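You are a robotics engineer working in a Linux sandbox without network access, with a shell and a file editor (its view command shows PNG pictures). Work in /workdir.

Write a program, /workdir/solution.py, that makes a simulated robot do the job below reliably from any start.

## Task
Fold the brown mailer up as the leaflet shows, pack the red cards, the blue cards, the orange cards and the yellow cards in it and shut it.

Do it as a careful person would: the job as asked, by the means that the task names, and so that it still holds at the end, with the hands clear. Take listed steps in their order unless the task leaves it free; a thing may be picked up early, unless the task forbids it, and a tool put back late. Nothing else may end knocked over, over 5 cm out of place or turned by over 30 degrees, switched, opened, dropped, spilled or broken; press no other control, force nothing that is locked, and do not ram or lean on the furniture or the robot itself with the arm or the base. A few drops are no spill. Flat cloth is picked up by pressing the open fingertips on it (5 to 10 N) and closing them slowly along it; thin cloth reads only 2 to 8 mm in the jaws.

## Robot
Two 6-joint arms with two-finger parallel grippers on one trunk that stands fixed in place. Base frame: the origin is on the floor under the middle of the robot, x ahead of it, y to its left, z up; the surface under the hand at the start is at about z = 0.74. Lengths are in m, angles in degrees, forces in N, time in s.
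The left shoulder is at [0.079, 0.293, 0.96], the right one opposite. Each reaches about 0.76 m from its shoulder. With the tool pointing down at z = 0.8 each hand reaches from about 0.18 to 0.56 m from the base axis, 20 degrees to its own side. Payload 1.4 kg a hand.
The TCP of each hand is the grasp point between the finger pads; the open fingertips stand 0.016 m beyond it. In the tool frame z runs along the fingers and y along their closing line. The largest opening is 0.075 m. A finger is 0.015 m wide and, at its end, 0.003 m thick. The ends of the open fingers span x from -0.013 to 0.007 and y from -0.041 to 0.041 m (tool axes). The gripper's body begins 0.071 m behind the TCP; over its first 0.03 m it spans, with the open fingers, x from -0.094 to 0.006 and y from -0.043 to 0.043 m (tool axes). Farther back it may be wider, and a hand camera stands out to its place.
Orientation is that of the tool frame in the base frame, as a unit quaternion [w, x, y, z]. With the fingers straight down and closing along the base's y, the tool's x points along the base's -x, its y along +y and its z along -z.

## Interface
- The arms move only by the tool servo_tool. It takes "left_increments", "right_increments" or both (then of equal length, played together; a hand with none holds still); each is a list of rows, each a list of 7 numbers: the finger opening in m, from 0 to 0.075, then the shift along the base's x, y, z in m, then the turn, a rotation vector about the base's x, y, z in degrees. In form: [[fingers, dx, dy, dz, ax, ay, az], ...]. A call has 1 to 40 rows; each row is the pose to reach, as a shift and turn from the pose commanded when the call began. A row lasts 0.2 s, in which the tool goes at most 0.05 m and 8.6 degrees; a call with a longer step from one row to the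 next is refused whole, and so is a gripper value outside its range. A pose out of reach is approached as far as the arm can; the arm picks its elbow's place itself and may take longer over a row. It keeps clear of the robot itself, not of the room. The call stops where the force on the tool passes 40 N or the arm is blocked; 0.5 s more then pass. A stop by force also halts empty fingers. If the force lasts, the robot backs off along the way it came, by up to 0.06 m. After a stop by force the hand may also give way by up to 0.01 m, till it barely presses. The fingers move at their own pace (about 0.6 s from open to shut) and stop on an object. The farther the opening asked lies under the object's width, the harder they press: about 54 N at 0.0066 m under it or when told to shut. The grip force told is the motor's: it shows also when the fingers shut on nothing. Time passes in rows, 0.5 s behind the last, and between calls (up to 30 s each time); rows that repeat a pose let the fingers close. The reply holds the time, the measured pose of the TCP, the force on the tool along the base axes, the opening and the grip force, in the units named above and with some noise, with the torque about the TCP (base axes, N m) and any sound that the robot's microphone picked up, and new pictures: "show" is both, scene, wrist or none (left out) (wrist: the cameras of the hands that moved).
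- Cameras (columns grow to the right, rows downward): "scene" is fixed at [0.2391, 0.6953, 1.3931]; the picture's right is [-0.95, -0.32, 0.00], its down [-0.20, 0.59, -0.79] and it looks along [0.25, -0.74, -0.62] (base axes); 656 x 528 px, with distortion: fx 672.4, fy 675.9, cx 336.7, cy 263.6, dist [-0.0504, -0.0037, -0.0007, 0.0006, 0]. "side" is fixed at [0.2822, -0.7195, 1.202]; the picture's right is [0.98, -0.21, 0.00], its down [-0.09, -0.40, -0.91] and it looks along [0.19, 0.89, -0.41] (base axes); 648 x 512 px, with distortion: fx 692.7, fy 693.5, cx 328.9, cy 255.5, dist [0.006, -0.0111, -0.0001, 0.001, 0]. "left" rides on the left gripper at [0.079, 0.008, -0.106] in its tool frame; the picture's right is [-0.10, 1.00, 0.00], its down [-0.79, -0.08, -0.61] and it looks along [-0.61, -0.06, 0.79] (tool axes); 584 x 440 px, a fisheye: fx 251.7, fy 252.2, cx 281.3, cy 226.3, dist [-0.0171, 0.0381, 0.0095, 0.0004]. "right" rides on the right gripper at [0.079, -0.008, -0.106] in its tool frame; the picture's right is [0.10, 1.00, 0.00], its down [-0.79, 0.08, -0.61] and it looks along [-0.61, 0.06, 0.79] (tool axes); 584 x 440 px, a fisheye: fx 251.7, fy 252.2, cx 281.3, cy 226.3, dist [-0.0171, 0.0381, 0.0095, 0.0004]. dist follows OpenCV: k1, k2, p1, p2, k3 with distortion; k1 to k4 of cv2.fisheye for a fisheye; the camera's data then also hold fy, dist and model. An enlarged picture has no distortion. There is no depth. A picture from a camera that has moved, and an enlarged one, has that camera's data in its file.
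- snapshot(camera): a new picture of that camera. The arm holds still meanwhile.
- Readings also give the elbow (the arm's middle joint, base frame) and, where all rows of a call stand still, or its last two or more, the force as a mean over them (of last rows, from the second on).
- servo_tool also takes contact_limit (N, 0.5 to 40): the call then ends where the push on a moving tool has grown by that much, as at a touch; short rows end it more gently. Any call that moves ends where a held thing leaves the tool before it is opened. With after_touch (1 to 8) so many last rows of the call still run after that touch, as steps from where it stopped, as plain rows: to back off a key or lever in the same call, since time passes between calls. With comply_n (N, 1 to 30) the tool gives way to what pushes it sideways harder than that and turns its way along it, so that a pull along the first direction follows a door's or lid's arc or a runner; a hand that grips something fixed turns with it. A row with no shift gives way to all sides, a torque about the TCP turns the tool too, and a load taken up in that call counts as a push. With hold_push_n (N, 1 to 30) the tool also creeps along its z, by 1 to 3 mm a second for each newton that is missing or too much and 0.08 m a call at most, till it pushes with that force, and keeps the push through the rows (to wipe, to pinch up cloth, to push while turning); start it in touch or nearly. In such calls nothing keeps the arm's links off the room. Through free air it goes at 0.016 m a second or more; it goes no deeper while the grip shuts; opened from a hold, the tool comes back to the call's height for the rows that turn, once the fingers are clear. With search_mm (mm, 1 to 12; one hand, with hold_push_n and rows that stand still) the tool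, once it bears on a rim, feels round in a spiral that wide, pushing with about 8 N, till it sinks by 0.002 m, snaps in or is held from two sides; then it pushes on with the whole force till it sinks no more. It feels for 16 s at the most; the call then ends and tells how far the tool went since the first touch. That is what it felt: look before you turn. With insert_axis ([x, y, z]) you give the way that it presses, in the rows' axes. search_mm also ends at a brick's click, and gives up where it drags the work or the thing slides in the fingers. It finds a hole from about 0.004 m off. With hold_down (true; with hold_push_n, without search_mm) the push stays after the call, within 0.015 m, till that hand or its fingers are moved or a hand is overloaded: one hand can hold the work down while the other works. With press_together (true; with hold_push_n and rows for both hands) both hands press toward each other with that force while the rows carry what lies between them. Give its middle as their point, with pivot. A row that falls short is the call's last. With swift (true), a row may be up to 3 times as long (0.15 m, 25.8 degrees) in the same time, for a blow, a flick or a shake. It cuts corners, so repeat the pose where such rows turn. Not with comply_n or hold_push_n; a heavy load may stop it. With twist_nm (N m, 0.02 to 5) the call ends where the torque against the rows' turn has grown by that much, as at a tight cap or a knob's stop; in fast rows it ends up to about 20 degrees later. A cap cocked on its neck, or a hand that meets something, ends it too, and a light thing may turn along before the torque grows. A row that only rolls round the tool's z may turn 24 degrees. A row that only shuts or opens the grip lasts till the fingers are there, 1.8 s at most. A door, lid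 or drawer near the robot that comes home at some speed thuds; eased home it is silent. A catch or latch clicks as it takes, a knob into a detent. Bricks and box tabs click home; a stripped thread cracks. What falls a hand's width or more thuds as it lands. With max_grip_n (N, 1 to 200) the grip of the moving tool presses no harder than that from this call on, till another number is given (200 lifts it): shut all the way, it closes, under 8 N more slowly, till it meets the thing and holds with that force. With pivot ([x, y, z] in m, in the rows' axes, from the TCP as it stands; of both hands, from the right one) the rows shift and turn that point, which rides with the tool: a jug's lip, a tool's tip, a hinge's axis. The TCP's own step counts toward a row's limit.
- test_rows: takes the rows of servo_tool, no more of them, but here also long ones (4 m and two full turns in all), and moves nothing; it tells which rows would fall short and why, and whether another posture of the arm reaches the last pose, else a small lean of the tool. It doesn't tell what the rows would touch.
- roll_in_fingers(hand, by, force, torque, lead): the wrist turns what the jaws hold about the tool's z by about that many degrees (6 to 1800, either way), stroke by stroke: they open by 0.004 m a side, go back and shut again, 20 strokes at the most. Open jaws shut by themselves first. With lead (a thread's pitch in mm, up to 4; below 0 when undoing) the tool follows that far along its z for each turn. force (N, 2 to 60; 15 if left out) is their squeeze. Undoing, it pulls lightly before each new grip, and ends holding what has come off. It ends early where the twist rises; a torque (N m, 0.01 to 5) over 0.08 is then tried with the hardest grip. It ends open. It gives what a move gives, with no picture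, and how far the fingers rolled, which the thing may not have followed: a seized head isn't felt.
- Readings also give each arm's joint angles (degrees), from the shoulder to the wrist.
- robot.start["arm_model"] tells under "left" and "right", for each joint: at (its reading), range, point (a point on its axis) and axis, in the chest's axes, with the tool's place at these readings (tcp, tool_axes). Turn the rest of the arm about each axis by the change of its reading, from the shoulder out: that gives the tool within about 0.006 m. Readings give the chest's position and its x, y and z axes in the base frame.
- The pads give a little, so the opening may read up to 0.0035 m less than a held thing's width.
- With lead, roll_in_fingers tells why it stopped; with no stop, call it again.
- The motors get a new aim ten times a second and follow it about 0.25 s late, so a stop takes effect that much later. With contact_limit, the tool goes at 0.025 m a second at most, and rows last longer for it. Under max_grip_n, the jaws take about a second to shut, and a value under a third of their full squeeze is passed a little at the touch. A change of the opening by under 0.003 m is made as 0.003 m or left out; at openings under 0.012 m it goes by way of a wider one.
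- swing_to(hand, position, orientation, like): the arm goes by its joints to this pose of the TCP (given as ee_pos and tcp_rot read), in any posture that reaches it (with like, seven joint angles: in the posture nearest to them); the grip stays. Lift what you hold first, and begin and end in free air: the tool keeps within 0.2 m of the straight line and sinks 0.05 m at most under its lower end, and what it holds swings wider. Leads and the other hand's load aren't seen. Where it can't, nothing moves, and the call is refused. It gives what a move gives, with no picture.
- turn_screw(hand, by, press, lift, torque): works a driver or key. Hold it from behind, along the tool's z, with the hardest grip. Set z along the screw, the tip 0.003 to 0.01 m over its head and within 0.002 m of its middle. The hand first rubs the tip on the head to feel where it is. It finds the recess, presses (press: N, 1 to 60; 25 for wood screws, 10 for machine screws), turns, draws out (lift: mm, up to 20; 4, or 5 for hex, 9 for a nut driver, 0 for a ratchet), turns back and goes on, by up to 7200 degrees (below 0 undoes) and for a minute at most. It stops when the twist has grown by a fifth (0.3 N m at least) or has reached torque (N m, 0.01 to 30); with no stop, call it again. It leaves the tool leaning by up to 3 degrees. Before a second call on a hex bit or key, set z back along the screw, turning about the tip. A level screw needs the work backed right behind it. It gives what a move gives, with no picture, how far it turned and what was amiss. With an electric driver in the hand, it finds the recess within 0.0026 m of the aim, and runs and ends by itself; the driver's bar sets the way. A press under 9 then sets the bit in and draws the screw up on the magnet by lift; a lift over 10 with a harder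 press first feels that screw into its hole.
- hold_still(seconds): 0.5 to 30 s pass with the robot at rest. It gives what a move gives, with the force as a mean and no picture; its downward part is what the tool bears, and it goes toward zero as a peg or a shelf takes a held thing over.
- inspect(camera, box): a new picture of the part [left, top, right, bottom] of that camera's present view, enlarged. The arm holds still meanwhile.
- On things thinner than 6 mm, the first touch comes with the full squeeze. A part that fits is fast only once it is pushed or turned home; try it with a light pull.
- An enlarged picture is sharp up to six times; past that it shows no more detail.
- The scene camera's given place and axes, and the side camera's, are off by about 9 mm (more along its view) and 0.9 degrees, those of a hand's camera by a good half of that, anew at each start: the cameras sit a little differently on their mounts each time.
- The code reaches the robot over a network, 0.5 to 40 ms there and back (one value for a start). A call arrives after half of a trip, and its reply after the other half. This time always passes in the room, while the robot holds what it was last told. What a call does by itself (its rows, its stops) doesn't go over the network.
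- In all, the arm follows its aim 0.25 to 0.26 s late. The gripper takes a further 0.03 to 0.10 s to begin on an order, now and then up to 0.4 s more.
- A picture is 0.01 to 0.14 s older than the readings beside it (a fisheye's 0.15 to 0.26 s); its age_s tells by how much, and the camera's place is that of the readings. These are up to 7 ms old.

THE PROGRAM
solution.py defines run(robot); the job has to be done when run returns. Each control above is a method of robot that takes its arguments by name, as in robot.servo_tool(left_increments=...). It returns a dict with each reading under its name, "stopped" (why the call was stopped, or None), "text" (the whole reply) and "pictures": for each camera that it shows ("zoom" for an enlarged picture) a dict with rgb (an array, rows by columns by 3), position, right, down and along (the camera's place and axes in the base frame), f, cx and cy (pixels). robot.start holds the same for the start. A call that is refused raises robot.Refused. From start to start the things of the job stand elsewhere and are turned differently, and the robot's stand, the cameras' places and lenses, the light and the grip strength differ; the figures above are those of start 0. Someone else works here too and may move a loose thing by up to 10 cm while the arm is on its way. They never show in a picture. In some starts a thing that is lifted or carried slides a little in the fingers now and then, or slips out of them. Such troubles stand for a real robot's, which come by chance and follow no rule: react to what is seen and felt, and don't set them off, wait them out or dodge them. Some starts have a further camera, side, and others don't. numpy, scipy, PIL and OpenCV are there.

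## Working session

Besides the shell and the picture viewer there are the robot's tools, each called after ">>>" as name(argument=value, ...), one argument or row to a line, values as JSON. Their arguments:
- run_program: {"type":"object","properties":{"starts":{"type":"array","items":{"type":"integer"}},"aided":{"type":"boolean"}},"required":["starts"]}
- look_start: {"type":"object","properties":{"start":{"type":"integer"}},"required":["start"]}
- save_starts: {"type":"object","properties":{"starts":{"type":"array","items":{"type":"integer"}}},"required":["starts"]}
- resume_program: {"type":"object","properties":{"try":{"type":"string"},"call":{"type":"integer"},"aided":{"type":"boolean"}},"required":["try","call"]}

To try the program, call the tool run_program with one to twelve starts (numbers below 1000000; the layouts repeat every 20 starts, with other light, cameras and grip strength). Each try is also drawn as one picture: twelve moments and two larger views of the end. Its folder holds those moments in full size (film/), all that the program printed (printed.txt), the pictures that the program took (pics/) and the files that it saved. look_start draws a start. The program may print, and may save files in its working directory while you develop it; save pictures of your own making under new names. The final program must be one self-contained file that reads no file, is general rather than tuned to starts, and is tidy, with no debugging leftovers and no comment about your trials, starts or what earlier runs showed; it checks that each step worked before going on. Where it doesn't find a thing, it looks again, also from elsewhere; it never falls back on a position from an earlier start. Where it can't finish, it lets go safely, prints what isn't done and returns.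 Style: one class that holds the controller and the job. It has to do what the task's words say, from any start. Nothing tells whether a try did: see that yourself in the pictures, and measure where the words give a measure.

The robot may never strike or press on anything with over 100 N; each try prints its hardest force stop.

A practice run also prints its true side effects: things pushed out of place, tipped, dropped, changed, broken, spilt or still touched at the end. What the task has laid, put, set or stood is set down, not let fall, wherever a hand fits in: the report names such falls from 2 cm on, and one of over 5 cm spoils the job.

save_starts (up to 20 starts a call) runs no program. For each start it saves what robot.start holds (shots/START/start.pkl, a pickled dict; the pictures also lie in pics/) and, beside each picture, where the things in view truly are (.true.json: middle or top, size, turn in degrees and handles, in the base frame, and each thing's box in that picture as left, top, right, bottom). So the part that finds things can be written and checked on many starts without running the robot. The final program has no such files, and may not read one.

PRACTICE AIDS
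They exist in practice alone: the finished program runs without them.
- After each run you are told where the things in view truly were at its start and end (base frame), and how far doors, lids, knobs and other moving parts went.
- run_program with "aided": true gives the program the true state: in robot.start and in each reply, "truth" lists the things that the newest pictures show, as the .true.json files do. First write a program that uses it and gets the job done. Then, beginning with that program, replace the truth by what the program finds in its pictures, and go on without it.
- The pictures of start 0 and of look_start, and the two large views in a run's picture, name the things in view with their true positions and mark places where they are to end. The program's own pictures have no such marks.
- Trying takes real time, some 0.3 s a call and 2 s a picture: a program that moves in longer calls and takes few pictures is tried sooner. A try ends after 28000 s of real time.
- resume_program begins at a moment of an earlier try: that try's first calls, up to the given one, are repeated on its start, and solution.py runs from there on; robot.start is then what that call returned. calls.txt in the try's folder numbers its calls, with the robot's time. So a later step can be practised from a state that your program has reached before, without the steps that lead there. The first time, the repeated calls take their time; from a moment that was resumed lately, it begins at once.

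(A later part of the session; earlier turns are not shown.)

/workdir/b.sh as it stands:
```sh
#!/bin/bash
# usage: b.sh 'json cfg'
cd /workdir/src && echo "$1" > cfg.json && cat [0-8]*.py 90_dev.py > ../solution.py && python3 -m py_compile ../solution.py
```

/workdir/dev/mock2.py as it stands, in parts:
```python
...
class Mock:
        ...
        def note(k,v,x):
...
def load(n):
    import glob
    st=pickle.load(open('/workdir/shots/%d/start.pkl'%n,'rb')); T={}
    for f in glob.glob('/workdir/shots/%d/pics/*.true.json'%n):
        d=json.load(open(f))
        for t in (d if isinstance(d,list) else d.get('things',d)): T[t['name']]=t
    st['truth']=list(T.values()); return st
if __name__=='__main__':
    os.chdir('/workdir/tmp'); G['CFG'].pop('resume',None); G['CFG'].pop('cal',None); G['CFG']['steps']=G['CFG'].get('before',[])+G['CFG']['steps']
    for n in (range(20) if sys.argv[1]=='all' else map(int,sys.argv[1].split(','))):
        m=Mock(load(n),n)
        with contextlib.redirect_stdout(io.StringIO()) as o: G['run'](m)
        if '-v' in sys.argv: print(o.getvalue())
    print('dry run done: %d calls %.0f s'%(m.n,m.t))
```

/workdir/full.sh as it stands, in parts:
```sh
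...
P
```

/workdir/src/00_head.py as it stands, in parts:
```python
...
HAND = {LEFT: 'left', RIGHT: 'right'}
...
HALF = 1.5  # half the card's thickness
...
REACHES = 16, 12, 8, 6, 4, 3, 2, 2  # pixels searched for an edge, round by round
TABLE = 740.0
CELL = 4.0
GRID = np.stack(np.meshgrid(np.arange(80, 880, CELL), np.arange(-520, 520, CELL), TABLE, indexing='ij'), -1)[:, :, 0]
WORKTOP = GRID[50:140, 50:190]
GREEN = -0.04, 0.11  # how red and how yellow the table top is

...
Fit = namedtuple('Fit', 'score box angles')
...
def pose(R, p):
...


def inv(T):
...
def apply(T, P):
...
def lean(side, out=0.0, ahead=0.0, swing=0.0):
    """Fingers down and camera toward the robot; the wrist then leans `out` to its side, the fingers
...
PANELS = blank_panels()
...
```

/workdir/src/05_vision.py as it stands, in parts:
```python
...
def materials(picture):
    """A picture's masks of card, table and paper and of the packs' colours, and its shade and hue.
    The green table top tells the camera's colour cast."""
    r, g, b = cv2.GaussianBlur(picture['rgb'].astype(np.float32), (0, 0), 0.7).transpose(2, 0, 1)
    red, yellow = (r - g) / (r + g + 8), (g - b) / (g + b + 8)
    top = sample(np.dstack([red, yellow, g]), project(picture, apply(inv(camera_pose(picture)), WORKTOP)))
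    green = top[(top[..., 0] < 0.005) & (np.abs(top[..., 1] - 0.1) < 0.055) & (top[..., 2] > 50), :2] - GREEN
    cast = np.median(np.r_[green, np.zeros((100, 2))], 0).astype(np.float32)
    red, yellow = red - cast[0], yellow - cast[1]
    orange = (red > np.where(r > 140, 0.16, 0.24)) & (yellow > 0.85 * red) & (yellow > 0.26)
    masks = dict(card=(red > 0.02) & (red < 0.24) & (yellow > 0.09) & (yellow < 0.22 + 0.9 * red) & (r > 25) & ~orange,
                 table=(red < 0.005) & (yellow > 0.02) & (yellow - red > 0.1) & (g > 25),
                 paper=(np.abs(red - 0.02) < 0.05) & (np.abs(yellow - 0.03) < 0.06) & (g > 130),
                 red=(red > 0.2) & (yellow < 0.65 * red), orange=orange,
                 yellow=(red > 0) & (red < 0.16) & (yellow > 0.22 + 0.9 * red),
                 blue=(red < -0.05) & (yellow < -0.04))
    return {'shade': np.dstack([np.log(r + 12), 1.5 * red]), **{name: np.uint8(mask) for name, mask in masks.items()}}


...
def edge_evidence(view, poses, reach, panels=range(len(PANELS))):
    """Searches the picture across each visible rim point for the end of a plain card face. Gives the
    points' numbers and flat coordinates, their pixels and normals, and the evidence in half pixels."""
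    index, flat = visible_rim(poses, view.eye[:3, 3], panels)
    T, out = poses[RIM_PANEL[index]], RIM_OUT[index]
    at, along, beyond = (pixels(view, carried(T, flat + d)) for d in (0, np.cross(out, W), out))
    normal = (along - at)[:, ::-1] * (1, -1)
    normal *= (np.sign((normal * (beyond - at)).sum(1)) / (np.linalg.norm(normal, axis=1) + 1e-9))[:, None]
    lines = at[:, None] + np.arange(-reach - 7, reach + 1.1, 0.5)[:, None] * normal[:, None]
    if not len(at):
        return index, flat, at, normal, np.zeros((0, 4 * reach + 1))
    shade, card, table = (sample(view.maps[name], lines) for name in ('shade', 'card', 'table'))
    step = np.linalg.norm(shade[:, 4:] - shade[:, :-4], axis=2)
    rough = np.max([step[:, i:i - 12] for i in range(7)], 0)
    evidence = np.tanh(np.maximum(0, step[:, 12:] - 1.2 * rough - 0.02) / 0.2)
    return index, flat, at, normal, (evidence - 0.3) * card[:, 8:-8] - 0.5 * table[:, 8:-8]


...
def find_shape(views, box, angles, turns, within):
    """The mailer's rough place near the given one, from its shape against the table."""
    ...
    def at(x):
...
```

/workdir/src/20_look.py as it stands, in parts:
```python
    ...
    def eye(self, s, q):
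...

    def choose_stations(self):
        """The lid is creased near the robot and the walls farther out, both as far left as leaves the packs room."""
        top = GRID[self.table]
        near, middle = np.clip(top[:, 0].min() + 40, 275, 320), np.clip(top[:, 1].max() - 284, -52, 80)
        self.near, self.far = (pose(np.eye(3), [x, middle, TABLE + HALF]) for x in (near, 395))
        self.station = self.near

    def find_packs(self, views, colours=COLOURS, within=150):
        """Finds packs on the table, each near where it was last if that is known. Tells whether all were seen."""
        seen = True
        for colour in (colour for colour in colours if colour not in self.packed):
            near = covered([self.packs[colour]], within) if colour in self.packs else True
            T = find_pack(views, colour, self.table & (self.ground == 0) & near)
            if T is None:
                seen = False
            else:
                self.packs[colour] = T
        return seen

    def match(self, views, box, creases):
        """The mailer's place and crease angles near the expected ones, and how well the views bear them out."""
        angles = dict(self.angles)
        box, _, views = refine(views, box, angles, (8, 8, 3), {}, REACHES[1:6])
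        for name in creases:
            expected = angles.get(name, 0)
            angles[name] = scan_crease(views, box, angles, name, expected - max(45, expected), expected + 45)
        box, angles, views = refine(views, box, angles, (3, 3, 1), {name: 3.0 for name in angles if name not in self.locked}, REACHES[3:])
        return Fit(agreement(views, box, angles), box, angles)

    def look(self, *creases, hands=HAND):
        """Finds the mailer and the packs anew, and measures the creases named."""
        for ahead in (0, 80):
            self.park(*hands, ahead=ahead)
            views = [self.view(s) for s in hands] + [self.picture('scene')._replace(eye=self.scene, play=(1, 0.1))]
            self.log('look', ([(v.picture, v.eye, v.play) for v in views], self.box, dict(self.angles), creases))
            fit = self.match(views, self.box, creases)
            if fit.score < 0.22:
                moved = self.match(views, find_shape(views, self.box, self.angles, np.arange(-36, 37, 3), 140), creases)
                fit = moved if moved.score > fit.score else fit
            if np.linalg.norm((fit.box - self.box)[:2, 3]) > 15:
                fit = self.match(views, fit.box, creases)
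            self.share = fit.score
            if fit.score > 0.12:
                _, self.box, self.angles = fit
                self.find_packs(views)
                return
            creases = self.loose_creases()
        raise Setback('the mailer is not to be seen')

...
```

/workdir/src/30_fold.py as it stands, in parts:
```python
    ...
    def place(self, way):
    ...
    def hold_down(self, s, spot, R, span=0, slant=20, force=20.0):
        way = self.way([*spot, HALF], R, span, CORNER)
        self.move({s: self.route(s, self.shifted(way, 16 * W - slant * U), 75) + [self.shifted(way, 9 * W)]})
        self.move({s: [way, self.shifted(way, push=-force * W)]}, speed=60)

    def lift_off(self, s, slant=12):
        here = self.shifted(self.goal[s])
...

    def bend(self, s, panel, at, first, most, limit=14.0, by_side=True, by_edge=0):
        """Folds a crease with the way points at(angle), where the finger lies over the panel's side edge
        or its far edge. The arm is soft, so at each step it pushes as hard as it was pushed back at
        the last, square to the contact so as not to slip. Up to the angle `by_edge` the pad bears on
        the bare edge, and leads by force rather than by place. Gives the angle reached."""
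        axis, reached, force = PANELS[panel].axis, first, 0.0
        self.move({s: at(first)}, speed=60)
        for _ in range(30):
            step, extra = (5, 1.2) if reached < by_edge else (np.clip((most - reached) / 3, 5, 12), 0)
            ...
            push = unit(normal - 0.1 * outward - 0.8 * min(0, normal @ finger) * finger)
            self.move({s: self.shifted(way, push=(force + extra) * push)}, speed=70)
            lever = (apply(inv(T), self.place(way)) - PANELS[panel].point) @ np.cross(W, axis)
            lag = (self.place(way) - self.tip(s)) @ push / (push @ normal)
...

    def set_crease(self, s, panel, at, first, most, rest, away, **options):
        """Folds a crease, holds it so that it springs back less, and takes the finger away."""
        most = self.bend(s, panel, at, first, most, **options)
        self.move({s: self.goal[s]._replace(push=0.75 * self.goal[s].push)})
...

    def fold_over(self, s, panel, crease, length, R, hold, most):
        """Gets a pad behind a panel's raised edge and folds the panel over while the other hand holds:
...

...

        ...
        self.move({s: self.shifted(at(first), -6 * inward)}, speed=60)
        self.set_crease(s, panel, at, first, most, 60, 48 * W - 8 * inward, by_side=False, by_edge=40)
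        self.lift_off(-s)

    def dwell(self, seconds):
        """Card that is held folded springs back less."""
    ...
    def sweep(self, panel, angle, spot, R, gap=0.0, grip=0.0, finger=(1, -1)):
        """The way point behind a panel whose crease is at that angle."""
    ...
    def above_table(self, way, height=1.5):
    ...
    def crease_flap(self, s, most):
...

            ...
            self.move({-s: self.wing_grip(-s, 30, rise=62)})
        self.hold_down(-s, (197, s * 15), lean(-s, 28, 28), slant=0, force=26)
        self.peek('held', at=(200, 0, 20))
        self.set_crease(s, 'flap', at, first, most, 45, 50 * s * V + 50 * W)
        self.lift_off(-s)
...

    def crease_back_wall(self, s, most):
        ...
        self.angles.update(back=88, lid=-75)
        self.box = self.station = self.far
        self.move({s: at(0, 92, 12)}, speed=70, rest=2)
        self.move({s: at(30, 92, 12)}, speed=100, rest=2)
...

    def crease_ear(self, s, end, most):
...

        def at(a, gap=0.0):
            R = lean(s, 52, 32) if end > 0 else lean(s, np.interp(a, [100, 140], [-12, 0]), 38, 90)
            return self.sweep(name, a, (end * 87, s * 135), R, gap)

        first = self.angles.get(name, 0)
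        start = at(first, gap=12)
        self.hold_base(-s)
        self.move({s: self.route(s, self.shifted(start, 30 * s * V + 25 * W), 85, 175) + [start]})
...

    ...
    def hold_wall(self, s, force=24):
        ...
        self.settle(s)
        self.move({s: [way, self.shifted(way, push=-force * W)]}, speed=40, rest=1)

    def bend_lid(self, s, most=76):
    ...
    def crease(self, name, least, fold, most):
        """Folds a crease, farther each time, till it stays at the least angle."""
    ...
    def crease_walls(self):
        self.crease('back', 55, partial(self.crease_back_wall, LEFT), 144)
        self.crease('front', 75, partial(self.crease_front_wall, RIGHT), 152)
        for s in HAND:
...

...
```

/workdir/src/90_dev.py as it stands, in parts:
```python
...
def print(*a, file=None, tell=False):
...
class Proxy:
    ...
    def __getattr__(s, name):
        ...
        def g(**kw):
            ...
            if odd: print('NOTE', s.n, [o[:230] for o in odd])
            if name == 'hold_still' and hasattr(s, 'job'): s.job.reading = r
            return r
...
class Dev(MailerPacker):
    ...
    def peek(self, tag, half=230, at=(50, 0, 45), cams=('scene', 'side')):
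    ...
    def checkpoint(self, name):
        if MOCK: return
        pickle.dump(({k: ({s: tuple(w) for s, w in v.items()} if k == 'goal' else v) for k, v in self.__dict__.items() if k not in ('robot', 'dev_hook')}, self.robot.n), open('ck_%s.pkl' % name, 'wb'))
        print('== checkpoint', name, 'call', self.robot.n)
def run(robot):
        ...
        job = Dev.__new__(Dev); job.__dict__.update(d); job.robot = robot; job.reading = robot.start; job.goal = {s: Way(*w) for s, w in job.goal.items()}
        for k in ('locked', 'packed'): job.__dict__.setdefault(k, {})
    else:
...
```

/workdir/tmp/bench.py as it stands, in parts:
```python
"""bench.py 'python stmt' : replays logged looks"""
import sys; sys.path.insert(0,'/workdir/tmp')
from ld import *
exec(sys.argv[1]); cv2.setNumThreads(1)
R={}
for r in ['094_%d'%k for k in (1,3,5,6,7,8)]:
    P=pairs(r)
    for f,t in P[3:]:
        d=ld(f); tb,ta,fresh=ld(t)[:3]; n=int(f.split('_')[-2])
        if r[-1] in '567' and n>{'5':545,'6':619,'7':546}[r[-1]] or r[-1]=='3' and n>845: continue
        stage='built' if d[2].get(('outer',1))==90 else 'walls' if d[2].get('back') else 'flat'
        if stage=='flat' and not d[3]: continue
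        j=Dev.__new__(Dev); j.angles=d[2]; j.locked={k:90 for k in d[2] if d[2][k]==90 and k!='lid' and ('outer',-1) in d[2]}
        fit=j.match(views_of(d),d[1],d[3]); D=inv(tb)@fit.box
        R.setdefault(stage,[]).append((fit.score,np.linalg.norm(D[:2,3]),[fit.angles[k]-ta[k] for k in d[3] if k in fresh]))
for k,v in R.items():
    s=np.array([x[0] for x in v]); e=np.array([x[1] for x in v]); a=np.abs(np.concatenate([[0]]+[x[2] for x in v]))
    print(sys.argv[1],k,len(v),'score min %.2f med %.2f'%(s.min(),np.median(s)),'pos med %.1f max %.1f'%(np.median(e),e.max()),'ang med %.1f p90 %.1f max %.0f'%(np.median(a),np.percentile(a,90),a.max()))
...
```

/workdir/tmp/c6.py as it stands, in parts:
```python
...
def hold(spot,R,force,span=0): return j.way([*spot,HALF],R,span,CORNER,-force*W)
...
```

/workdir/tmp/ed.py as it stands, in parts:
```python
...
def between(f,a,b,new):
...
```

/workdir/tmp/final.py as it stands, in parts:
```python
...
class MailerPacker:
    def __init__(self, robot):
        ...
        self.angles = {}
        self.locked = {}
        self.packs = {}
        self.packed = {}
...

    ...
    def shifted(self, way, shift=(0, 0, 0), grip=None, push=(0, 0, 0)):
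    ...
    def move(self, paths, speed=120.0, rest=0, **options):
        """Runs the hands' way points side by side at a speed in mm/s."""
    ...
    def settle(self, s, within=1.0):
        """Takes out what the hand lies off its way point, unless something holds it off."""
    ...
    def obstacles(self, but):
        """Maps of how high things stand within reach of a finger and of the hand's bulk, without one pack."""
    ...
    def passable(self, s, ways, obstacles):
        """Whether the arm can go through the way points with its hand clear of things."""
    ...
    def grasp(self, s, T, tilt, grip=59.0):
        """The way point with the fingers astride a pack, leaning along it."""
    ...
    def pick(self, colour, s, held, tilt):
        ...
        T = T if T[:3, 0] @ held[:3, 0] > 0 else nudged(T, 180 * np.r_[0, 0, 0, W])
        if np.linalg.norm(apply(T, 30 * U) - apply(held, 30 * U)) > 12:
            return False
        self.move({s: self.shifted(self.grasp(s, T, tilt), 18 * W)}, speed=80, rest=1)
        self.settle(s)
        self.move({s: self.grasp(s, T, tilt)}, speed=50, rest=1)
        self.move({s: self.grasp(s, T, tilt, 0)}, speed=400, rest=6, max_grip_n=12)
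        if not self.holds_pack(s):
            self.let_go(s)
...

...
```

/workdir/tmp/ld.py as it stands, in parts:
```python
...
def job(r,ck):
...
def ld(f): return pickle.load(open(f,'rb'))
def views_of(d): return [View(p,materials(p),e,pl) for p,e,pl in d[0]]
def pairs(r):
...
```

View /workdir/tmp/m1.png

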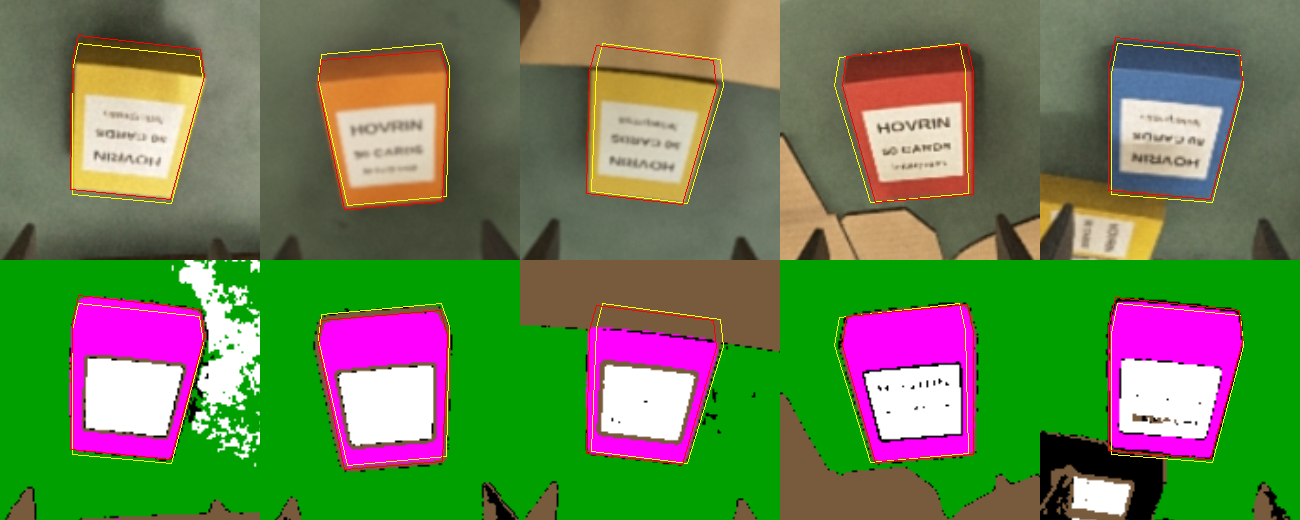

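```bash
cd /workdir && python3 - <<'P'
import sys; sys.path.insert(0,'tmp'); from ed import *
sub('V',"(top[..., 2] > 50), :2] - GREEN","(top[..., 2] > 50)] - GREEN")
sub('V',"np.zeros((100, 2))","np.zeros((100, 3))")
sub('V',"& (g > 130),","& (g > np.clip(135 + 1.3 * cast[2], 130, 200)),")
sub('H',"GREEN = -0.04, 0.11  # how red and how yellow the table top is","GREEN = -0.04, 0.11, 100  # how red, how yellow and how bright the table top is")
sub('P',"""        if np.linalg.norm(apply(T, 30 * U) - apply(held, 30 * U)) > 12:
            return False
        self.move({s: self.shifted(self.grasp(s, T, tilt), 18 * W)}, speed=80, rest=1)
        self.settle(s)
        self.move({s: self.grasp(s, T, tilt)}, speed=50, rest=1)
        self.move({s: self.grasp(s, T, tilt, 0)}, speed=400, rest=6, max_grip_n=12)
""","""        grasp, moved = self.grasp(s, T, tilt), np.linalg.norm(apply(T, 30 * U) - apply(held, 30 * U)) > 12
        if moved and not self.passable(s, [self.shifted(grasp, 18 * W), grasp], self.obstacles(colour)):
            return False
        self.move({s: self.shifted(grasp, 18 * W)}, speed=80, rest=1)
        self.settle(s)
        self.move({s: grasp}, speed=50, rest=1)
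        self.move({s: grasp._replace(grip=0)}, speed=400, rest=6, max_grip_n=12)
""")
P
./full.sh 1; cat tmp/ov.py; python3 tmp/ov.py 096_33 -2 -1
```

```text
"""ov.py run ck index... : overlay of the fit on logged looks"""
import sys; sys.path.insert(0,'/workdir/tmp')
from ld import *
r=sys.argv[1]; j=Dev.__new__(Dev); out=[]
L=logs(r,'look')
for k in map(int,sys.argv[2:]):
    f=L[k] if k<0 else min(L,key=lambda f:abs(int(f.split('_')[-2])-k))
    d=ld(f); vs=views_of(d); j.angles=d[2]; j.locked={k:90 for k in d[2] if d[2][k]==90 and k!='lid'}
    fit=j.match(vs,d[1],d[3]); print(f[-20:],'%.2f'%fit.score,(fit.box-d[1])[:2,3],['%.2f'%agreement([v],fit.box,fit.angles) for v in vs],{short(n):round(fit.angles[n]) for n in d[3]})
    row=[]
    for v in vs:
        im=v.picture['rgb'].copy(); i,fl,at,n,e=edge_evidence(v,frames(fit.box,fit.angles),1)
        c=np.clip(np.int32(pixels(v,apply(fit.box,(20,0,30)))),(140,120),np.array(im.shape[1::-1])-(140,120))-(140,120)
        im=cv2.resize(im[c[1]:c[1]+240,c[0]:c[0]+280],None,fx=1.6,fy=1.6)
        for p,x in zip(at,e.max(1)): cv2.circle(im,tuple(np.int32((p-c+.5)*1.6)),1,(0,255,0) if x>.2 else (255,0,0) if x<-.4 else (0,0,255),-1)
        row.append(im)
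    row+=[0*row[0]]*(3-len(row)); out.append(np.hstack(row))
cv2.imwrite('/workdir/tmp/m1.png',np.vstack(out)[...,::-1])
33/log_1001_look.pkl 0.11 [-1.5 -4.9] ['0.23', '0.39', '0.33'] {'lid': 89}
33/log_1005_look.pkl -0.19 [-2.7 -2.2] ['0.27', '0.15', '0.08'] {'lid': 91, 'flap': 90, 'wL': 115, 'wR': 90}
```

View /workdir/tmp/m1.png

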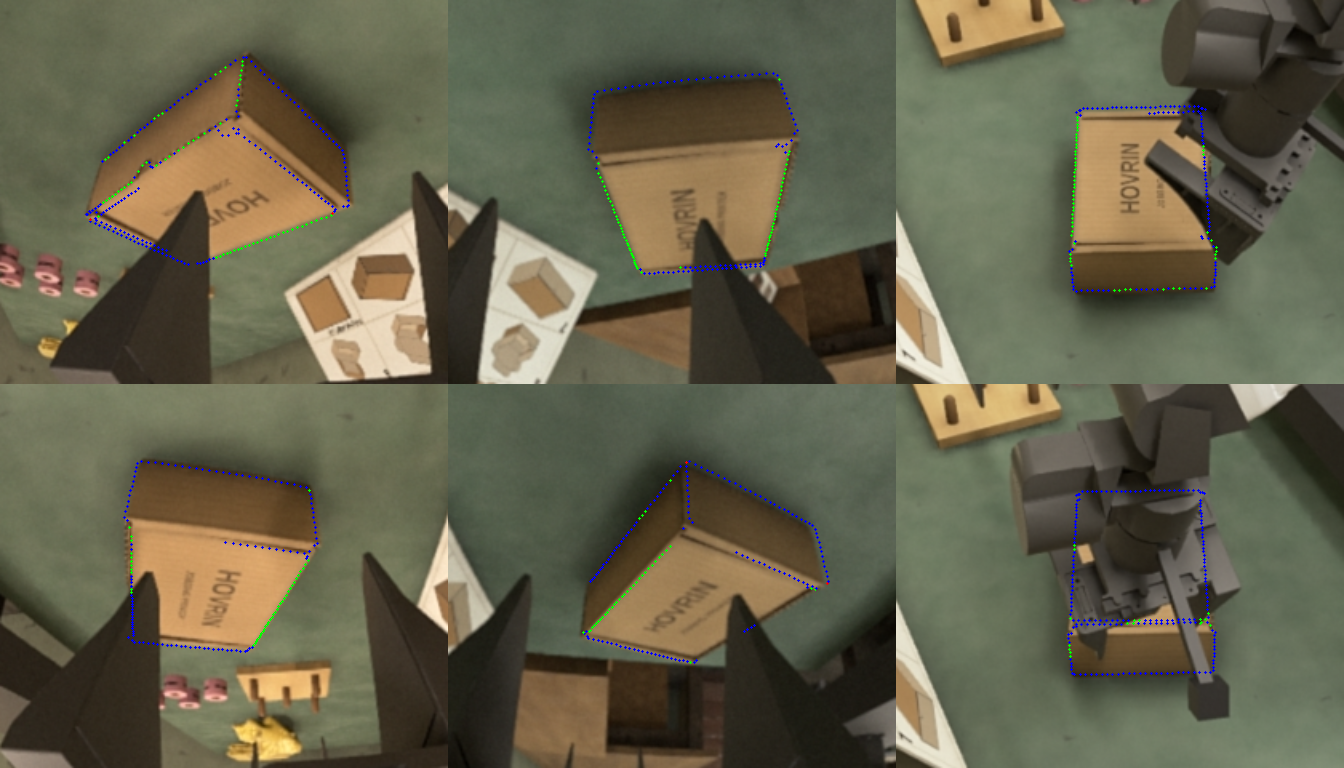

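```bash
cd /workdir && python3 - <<'P'
import sys; sys.path.insert(0,'tmp'); from ed import *
sub('V',"""    return index, flat, at, normal, (evidence - 0.3)""","""    evidence = np.maximum(evidence, OUTLINE * card[:, 10:-6] * table[:, 16:])
    return index, flat, at, normal, (evidence - 0.3)""")
sub('H',"TABLE = 740.0\n","OUTLINE = 0.55  # the evidence of an edge that shows only as card against table\nTABLE = 740.0\n")
between('L',"    def choose_stations","    def find_packs",'''    def choose_stations(self):
        """The lid is creased near the robot, the back wall where the table bears all of the base, and
        the rest farther out; all as far left as leaves the packs room."""
        x, y, _ = GRID[self.table].T
        middle = np.clip(y[np.abs(x - 480) < 40].max() - 284, -52, 80)
        edge = x[np.abs(y - middle) < 20].min()
        ahead = np.clip(edge + 50, 275, 320), np.clip(edge + 90, 275, 360), 395
        self.near, self.borne, self.far = (pose(np.eye(3), [x, middle, TABLE + HALF]) for x in ahead)
        self.station = self.near

''')
sub('L','''    def match(self, views, box, creases):''','''    def match(self, views, box, angles, creases):''')
sub('L',"        angles = dict(self.angles)\n","        angles = {**angles, **self.locked}\n")
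between('L',"            fit = self.match(views, self.box, creases)","            creases = self.loose",'''            fit = self.match(views, self.box, self.angles, creases)
            for undone in (0, 1, 0.5):
                if fit.score < 0.75 * self.last_fit.score:
                    angles = {name: a + undone * (self.last_fit.angles.get(name, 0) - a) for name, a in self.angles.items()}
                    other = self.match(views, find_shape(views, self.box, angles, np.arange(-36, 37, 3), 140), angles, creases)
                    fit = other if other.score > fit.score + 0.03 else fit
            if np.linalg.norm((fit.box - self.box)[:2, 3]) > 15:
                fit = self.match(views, fit.box, fit.angles, creases)
            self.share = fit.score
            if fit.score > 0.15:
                self.last_fit, self.box, self.angles = fit, fit.box, dict(fit.angles)
                self.find_packs(views)
                return
''')
sub('C',"        self.locked = {}\n","        self.last_fit = Fit(0.7, self.box, {})\n        self.locked = {}\n")
sub('D',"for k in ('locked', 'packed'): job.__dict__.setdefault(k, {})","job.last_fit = Fit(*d.get('last_fit', (0.5, job.box, dict(job.angles))))\n        if 'borne' not in d: st = job.station; job.choose_stations(); job.station = st if st[0, 3] > 390 else job.near")
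sub('D',"if k == 'goal' else v)","if k == 'goal' else tuple(v) if k == 'last_fit' else v)")
sub('D',"            if name == 'hold_still' and","""            F = [np.linalg.norm(r.get(h + '_wrist_force', 0)) for h in HAND.values()]
            if max(F) > 32 and name == 'servo_tool':
                import traceback; print('FORCE', s.n, np.round(F), [x.name for x in traceback.extract_stack()[-6:-3]])
            if name == 'hold_still' and""")
sub('F',"""        self.crease('back', 55,""","""        self.station = self.borne
        self.crease('back', 55,""")
sub('F',"""        self.crease('front', 75""","""        self.station = self.far
        self.crease('front', 75""")
sub('F',"self.box = self.station = self.far","self.box = self.far")
sub('F',"""        self.move({s: [way, self.shifted(way, push=-force * W)]}, speed=60)

""",'''        self.press(s, way, force)

    def press(self, s, way, force):
        """Presses down with a force, or with less where the arm's reading of it nears the limit."""
        self.move({s: [way, self.shifted(way, push=-16 * W)]}, speed=60)
        reading = np.linalg.norm(self.reading[HAND[s] + '_wrist_force'])
        self.note('press', reading) if reading > 22 else 0
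        self.move({s: self.shifted(way, push=-min(force, 16 + max(0, 31 - reading)) * W)}, speed=60)

''')
sub('F',"        self.move({s: [way, self.shifted(way, push=-force * W)]}, speed=40, rest=1)\n","        self.press(s, way, force)\n")
sub('F',"""        axis, reached, force = PANELS[panel].axis, first, 0.0
""","""        axis, reached, force, hold = PANELS[panel].axis, first, 0.0, self.goal[-s]
""")
sub('F',"""            self.move({s: self.shifted(way, push=(force + extra) * push)}, speed=70)
""","""            ways = {s: self.shifted(way, push=(force + extra) * push)}
            if braced:
                ways[-s] = hold._replace(push=hold.push - ways[s].push * (0.7, 0.7, 0))
            self.move(ways, speed=70)
""")
sub('F',"by_side=True, by_edge=0):","by_side=True, by_edge=0, braced=False):")
sub('F',"and leads by force rather than by place. Gives the angle reached.","and leads by force rather than by place. Where the work is `braced`, the hand\n        that holds it pushes against the other. Gives the angle reached.")
between('F',"        most = self.bend(s, panel, at, first, most, **options)","    def fold_over",'''        hold = self.goal[-s]
        most = self.bend(s, panel, at, first, most, **options)
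        self.move({s: self.goal[s]._replace(push=0.75 * self.goal[s].push), -s: hold._replace(push=(hold.push + self.goal[-s].push) / 2)})
        self.peek('pressed', at=(100, 0, 20))
        self.dwell(30)
        back = [at(a) for a in np.linspace(max(most, rest), rest, 7)]
        self.move({s: back + [self.shifted(back[-1], away)], -s: hold}, speed=80)

''')
sub('F',"by_side=False, by_edge=40)","by_side=False, by_edge=40, braced=True)")
sub('F',"45, 50 * s * V + 50 * W)","45, 50 * s * V + 50 * W, braced=True)")
sub('F',"lean(-s, 28, 28), slant=0, force=26","lean(-s, 28, 28), slant=0, force=24")
sub('F',"""            return self.sweep(name, a, (end * 87, s * 135), R, gap)
""","""            higher = max(0, 76 - self.angles['back']) / 2 if end > 0 and a < 10 else 0
            return self.above_table(self.sweep(name, a, (end * 87 + higher, s * 135), R, gap), 5)
""")
sub('F',"        start = at(first, gap=12)\n        self.hold_base","        start = at(first, gap=13)\n        self.hold_base")
s=open('tmp/ov.py').read().replace("j.match(vs,d[1],d[3])","j.match(vs,d[1],d[2],d[3])"); open('tmp/ov.py','w').write(s)
open('tmp/bench.py','w').write('''"""bench.py 'python stmt' : replays logged looks"""
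import sys; sys.path.insert(0,'/workdir/tmp')
from ld import *
exec(sys.argv[1]); cv2.setNumThreads(1)
R={}
for r in sys.argv[2:] or ['096_%d'%k for k in (22,29,30,33,35,36)]:
    for i,(f,t) in enumerate(pairs(r)[3:]):
        d=ld(f); tb,ta,fresh=ld(t)[:3]; n=int(f.split('_')[-2])
        stage='shut' if d[2].get('lid')==90 else 'lidup' if d[2].get('lid',-70)>-20 and d[2].get('back') else 'built' if d[2].get(('outer',1))==90 else 'walls' if d[2].get('back') else 'flat'
        if stage=='flat' and not d[3] or stage in('flat','walls','built') and i%2: continue
        j=Dev.__new__(Dev); j.locked={k:90 for k in d[2] if d[2][k]==90 and k not in('lid','flap') and k[0]!='wing' and ('outer',-1) in d[2]}
        fit=j.match(views_of(d),d[1],d[2],d[3]); D=inv(tb)@fit.box
        R.setdefault(stage,[]).append((fit.score,np.linalg.norm(D[:2,3]),[fit.angles[k]-ta[k] for k in d[3] if k in fresh]+[fit.angles['lid']-91 for _ in range(stage=='shut')]))
for k,v in R.items():
    s=np.array([x[0] for x in v]); e=np.array([x[1] for x in v]); a=np.abs(np.concatenate([[0]]+[x[2] for x in v]))
    print(sys.argv[1],k,len(v),'score min %.2f med %.2f'%(s.min(),np.median(s)),'pos med %.1f max %.1f'%(np.median(e),e.max()),'ang med %.1f p90 %.1f max %.0f'%(np.median(a),np.percentile(a,90),a.max()))
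''')
P
./full.sh 1; export OMP_NUM_THREADS=1; (python3 tmp/bench.py 'S.OUTLINE=0' 2>&1 | tail -5) & python3 tmp/bench.py 'S.OUTLINE=.55' 2>&1 | tail -5; wait
```

```text
Traceback (most recent call last):
  File "/workdir/tmp/bench.py", line 14, in <module>
    fit=j.match(views_of(d),d[1],d[3]); D=inv(tb)@fit.box
TypeError: MailerPacker.match() missing 1 required positional argument: 'creases'
Traceback (most recent call last):
  File "/workdir/tmp/bench.py", line 14, in <module>
    fit=j.match(views_of(d),d[1],d[3]); D=inv(tb)@fit.box
TypeError: MailerPacker.match() missing 1 required positional argument: 'creases'Traceback (most recent call last):
  File "<stdin>", line 32, in <module>
  File "/workdir/tmp/ed.py", line 3, in sub
    s=open(f).read(); assert s.count(a)>=1,(f,a); assert n==0 or s.count(a)==1,('many',a); open(f,'w').write(s.replace(a,b))
                             ^^^^^^^^^^^^^
AssertionError: ('/workdir/src/08_class.py', '        self.locked = {}\n')
```

```bash
cd /workdir && python3 - <<'P'
import sys; sys.path.insert(0,'tmp'); from ed import *
sub('A',"        self.locked = {}\n","        self.last_fit = Fit(0.7, self.box, {})\n        self.locked = {}\n")
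sub('D',"for k in ('locked', 'packed'): job.__dict__.setdefault(k, {})","job.last_fit = Fit(*d.get('last_fit', (0.5, job.box, dict(job.angles))))\n        if 'borne' not in d: st = job.station; job.choose_stations(); job.station = st if st[0, 3] > 390 else job.near")
sub('D',"if k == 'goal' else v)","if k == 'goal' else tuple(v) if k == 'last_fit' else v)")
sub('D',"            if name == 'hold_still' and","""            F = [np.linalg.norm(r.get(h + '_wrist_force', 0)) for h in HAND.values()]
            if max(F) > 32 and name == 'servo_tool':
                import traceback; print('FORCE', s.n, np.round(F), [x.name for x in traceback.extract_stack()[-6:-3]])
            if name == 'hold_still' and""")
sub('F',"""        self.crease('back', 55,""","""        self.station = self.borne
        self.crease('back', 55,""")
sub('F',"""        self.crease('front', 75""","""        self.station = self.far
        self.crease('front', 75""")
sub('F',"self.box = self.station = self.far","self.box = self.far")
sub('F',"""        self.move({s: [way, self.shifted(way, push=-force * W)]}, speed=60)

""",'''        self.press(s, way, force)

    def press(self, s, way, force):
        """Presses down with a force, or with less where the arm's reading of it nears the limit."""
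        self.move({s: [way, self.shifted(way, push=-16 * W)]}, speed=60)
        reading = np.linalg.norm(self.reading[HAND[s] + '_wrist_force'])
        self.note('press', reading) if reading > 22 else 0
        self.move({s: self.shifted(way, push=-min(force, 16 + max(0, 31 - reading)) * W)}, speed=60)

''')
sub('F',"        self.move({s: [way, self.shifted(way, push=-force * W)]}, speed=40, rest=1)\n","        self.press(s, way, force)\n")
sub('F',"""        axis, reached, force = PANELS[panel].axis, first, 0.0
""","""        axis, reached, force, hold = PANELS[panel].axis, first, 0.0, self.goal[-s]
""")
sub('F',"""            self.move({s: self.shifted(way, push=(force + extra) * push)}, speed=70)
""","""            ways = {s: self.shifted(way, push=(force + extra) * push)}
            if braced:
                ways[-s] = hold._replace(push=hold.push - ways[s].push * (0.7, 0.7, 0))
            self.move(ways, speed=70)
""")
sub('F',"by_side=True, by_edge=0):","by_side=True, by_edge=0, braced=False):")
sub('F',"and leads by force rather than by place. Gives the angle reached.","and leads by force rather than by place. Where the work is `braced`, the hand\n        that holds it pushes against the other. Gives the angle reached.")
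between('F',"        most = self.bend(s, panel, at, first, most, **options)","    def fold_over",'''        hold = self.goal[-s]
        most = self.bend(s, panel, at, first, most, **options)
        self.move({s: self.goal[s]._replace(push=0.75 * self.goal[s].push), -s: hold._replace(push=(hold.push + self.goal[-s].push) / 2)})
        self.peek('pressed', at=(100, 0, 20))
        self.dwell(30)
        back = [at(a) for a in np.linspace(max(most, rest), rest, 7)]
        self.move({s: back + [self.shifted(back[-1], away)], -s: hold}, speed=80)

''')
sub('F',"by_side=False, by_edge=40)","by_side=False, by_edge=40, braced=True)")
sub('F',"45, 50 * s * V + 50 * W)","45, 50 * s * V + 50 * W, braced=True)")
sub('F',"lean(-s, 28, 28), slant=0, force=26","lean(-s, 28, 28), slant=0, force=24")
sub('F',"""            return self.sweep(name, a, (end * 87, s * 135), R, gap)
""","""            higher = max(0, 76 - self.angles['back']) / 2 if end > 0 and a < 10 else 0
            return self.above_table(self.sweep(name, a, (end * 87 + higher, s * 135), R, gap), 5)
""")
sub('F',"        start = at(first, gap=12)\n        self.hold_base","        start = at(first, gap=13)\n        self.hold_base")
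s=open('tmp/ov.py').read().replace("j.match(vs,d[1],d[3])","j.match(vs,d[1],d[2],d[3])"); open('tmp/ov.py','w').write(s)
open('tmp/bench.py','w').write('''"""bench.py 'python stmt' : replays logged looks"""
import sys; sys.path.insert(0,'/workdir/tmp')
from ld import *
exec(sys.argv[1]); cv2.setNumThreads(1)
R={}
for r in sys.argv[2:] or ['096_%d'%k for k in (22,29,30,33,35,36)]:
    for i,(f,t) in enumerate(pairs(r)[3:]):
        d=ld(f); tb,ta,fresh=ld(t)[:3]; n=int(f.split('_')[-2])
        stage='shut' if d[2].get('lid')==90 else 'lidup' if d[2].get('lid',-70)>-20 and d[2].get('back') else 'built' if d[2].get(('outer',1))==90 else 'walls' if d[2].get('back') else 'flat'
        if stage=='flat' and not d[3] or stage in('flat','walls','built') and i%2: continue
        j=Dev.__new__(Dev); j.locked={k:90 for k in d[2] if d[2][k]==90 and k not in('lid','flap') and k[0]!='wing' and ('outer',-1) in d[2]}
        fit=j.match(views_of(d),d[1],d[2],d[3]); D=inv(tb)@fit.box
        R.setdefault(stage,[]).append((fit.score,np.linalg.norm(D[:2,3]),[fit.angles[k]-ta[k] for k in d[3] if k in fresh]+[fit.angles['lid']-91 for _ in range(stage=='shut')]))
for k,v in R.items():
    s=np.array([x[0] for x in v]); e=np.array([x[1] for x in v]); a=np.abs(np.concatenate([[0]]+[x[2] for x in v]))
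    print(sys.argv[1],k,len(v),'score min %.2f med %.2f'%(s.min(),np.median(s)),'pos med %.1f max %.1f'%(np.median(e),e.max()),'ang med %.1f p90 %.1f max %.0f'%(np.median(a),np.percentile(a,90),a.max()))
''')
# let the edit helper find the file by itself
open('tmp/ed.py','w').write('''import glob
def _f(f,a):
    f='/workdir/src/%s.py'%{'F':'30_fold','A':'10_arm','P':'25_pack','L':'20_look','D':'90_dev','V':'05_vision','H':'00_head','C':'08_class'}.get(f,f)
    return ([g for g in [f]+sorted(glob.glob('/workdir/src/*.py')) if a in open(g).read()]+[f])[0]
def sub(f,a,b,n=1):
    f=_f(f,a); s=open(f).read()
    if s.count(a)==0 or n and s.count(a)>1: return print('EDIT FAILED',s.count(a),a[:80])
    open(f,'w').write(s.replace(a,b))
def between(f,a,b,new):
    f=_f(f,a); s=open(f).read()
    if s.count(a)!=1: return print('EDIT FAILED',s.count(a),a[:80])
    i=s.index(a); k=s.index(b,i+1) if b else len(s); open(f,'w').write(s[:i]+new+s[k:])
''')
P
./full.sh 1; export OMP_NUM_THREADS=1; (python3 tmp/bench.py 'S.OUTLINE=0' 2>&1 | tail -5) & python3 tmp/bench.py 'S.OUTLINE=.55' 2>&1 | tail -5; wait
```

```text
S.OUTLINE=0 flat 14 score min 0.65 med 0.73 pos med 0.4 max 1.1 ang med 0.0 p90 0.0 max 0
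S.OUTLINE=0 walls 39 score min 0.46 med 0.62 pos med 0.5 max 1.5 ang med 1.5 p90 3.8 max 12
S.OUTLINE=0 built 17 score min 0.41 med 0.43 pos med 0.9 max 1.8 ang med 0.0 p90 0.0 max 0
S.OUTLINE=0 lidup 18 score min 0.21 med 0.35 pos med 1.0 max 2.5 ang med 1.1 p90 1.8 max 8
S.OUTLINE=0 shut 5 score min 0.13 med 0.37 pos med 1.3 max 4.5 ang med 1.4 p90 2.0 max 2
S.OUTLINE=.55 flat 14 score min 0.70 med 0.78 pos med 0.6 max 0.9 ang med 0.0 p90 0.0 max 0
S.OUTLINE=.55 walls 39 score min 0.50 med 0.65 pos med 0.6 max 1.7 ang med 1.8 p90 7.2 max 12
S.OUTLINE=.55 built 17 score min 0.54 med 0.58 pos med 2.9 max 3.6 ang med 0.0 p90 0.0 max 0
S.OUTLINE=.55 lidup 18 score min 0.41 med 0.53 pos med 1.9 max 3.0 ang med 1.3 p90 2.5 max 62
S.OUTLINE=.55 shut 5 score min 0.53 med 0.61 pos med 1.5 max 2.3 ang med 0.6 p90 1.7 max 2
```

```bash
cd /workdir && ls src tmp | head -100 && wc -l src/* && cat full.sh && cat strip.py
```

```text
src:
00_head.py
05_vision.py
08_class.py
10_arm.py
20_look.py
25_pack.py
30_fold.py
90_dev.py
cfg.json
x1.txt

tmp:
a.txt
a1.pkl
b.txt
b0.txt
b1.0.txt
b1.5.txt
b2.2.txt
before.txt
bench.py
bl.py
built.txt
busy.py
c1.py
c10.py
c11.py
c2.py
c3.py
c4.py
c5.py
c6.py
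c7.py
c8.py
c9.py
ck_A.pkl
ck_B.pkl
ck_above.pkl
ck_astride.pkl
ck_back.pkl
ck_corner.pkl
ck_earheld.pkl
ck_ears.pkl
ck_flap.pkl
ck_flat.pkl
ck_front.pkl
ck_home.pkl
ck_inner.pkl
ck_lid.pkl
ck_over.pkl
ck_pressed.pkl
ck_right.pkl
ck_rolled.pkl
ck_slid.pkl
ck_up.pkl
ck_wings.pkl
col2.pkl
ears.txt
ed.py
env.py
f1.py
f2.py
final.py
fing.pkl
fl.py
fp.py
fr.pkl
geo.py
id.pkl
k1.py
k2.py
lay.png
lay.py
ld.py
lf.py
lf2.py
li.py
log.pkl
m1.png
m2.png
maps
mockall.sh
mont.py
o1.txt
o2.txt
off.py
old_back.txt
ov.py
pb.py
pk.py
plan.py
pm.py
r1.png
r2.png
rect.py
sc.py
sh.py
sing.py
sm.py
  172 src/00_head.py
  269 src/05_vision.py
    8 src/08_class.py
  195 src/10_arm.py
  151 src/20_look.py
  203 src/25_pack.py
  611 src/30_fold.py
  152 src/90_dev.py
    1 src/cfg.json
   10 src/x1.txt
 1772 total
#!/bin/bash
# full.sh truth [first step index] [last] [resume json]
python3 - "$@" <<'P'
import sys,json,subprocess
S=["j.find_blank()","j.survey(j.calibrate())","j.look()","@cal","j.arrange()","@arr","j.crease((\"wing\", LEFT), 83, partial(j.crease_wing, LEFT), 155)","@wing","j.crease_lid()","@lid","j.crease_walls()","@walls","j.crease_ears()","@ears","j.build_sides([RIGHT])","@side1","j.build_sides([LEFT])","@side2","j.pack_all()","@packed","j.close_box()","@end"]
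a=sys.argv[1:]; cfg={}
if a[0]=='mock': S=["print(j.robot._r.tag);j.survey(0)"]+S[2:]
else: cfg['truth']=int(a[0])
if len(a)>1 and a[1]!='-': S=S[:S.index('@'+a[1])+1]
if len(a)>2: cfg['resume']=[[x.split(':')[0].replace('_','_start'),x.split(':')[1]] for x in a[2:]]
subprocess.run(['./b.sh',json.dumps({**cfg,'steps':S})])
P
"""builds the self-contained solution.py from src/"""
import ast,glob,re,sys
s=''.join(open(f).read()+('\n' if f[-12:-10]>='00' else '') for f in sorted(glob.glob('/workdir/src/[0-8]*.py')))
for a in (' or MOCK','None if MOCK else '," or CFG.get('fail', 0) and force == 16 and CFG.pop('fail')"): s=s.replace(a,'')
drop=set(); DEV=('note','peek','log','trace','show','tell')
for n in ast.walk(ast.parse(s)):
    v=n.value if isinstance(n,ast.Expr) else None
    if isinstance(v,ast.IfExp): v=v.body
    if (isinstance(v,ast.Call) and ast.unparse(v.func) in ['self.'+d for d in DEV]+['show'] or isinstance(n,ast.FunctionDef) and n.name=='show'
        or isinstance(n,ast.If) and re.match('MOCK|CFG',ast.unparse(n.test)) or isinstance(n,ast.Assign) and ast.unparse(n.targets[0])=='self.share'):
        drop|=set(range(n.lineno,n.end_lineno+1+isinstance(n,ast.FunctionDef)))
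s='\n'.join(l for i,l in enumerate(s.split('\n'),1) if i not in drop)
s=re.sub(r'\n{3,}(?=    )','\n\n',s); s=re.sub(r'\n{4,}','\n\n\n',s).rstrip()+'\n\n\ndef run(robot):\n    MailerPacker(robot).run()\n'
assert not re.search(r'MOCK|CFG|self\.(%s)\('%'|'.join(DEV),s); compile(s,'x','exec')
open(sys.argv[1] if len(sys.argv)>1 else '/workdir/solution.py','w').write(s); print(s.count('\n'),'lines')
```

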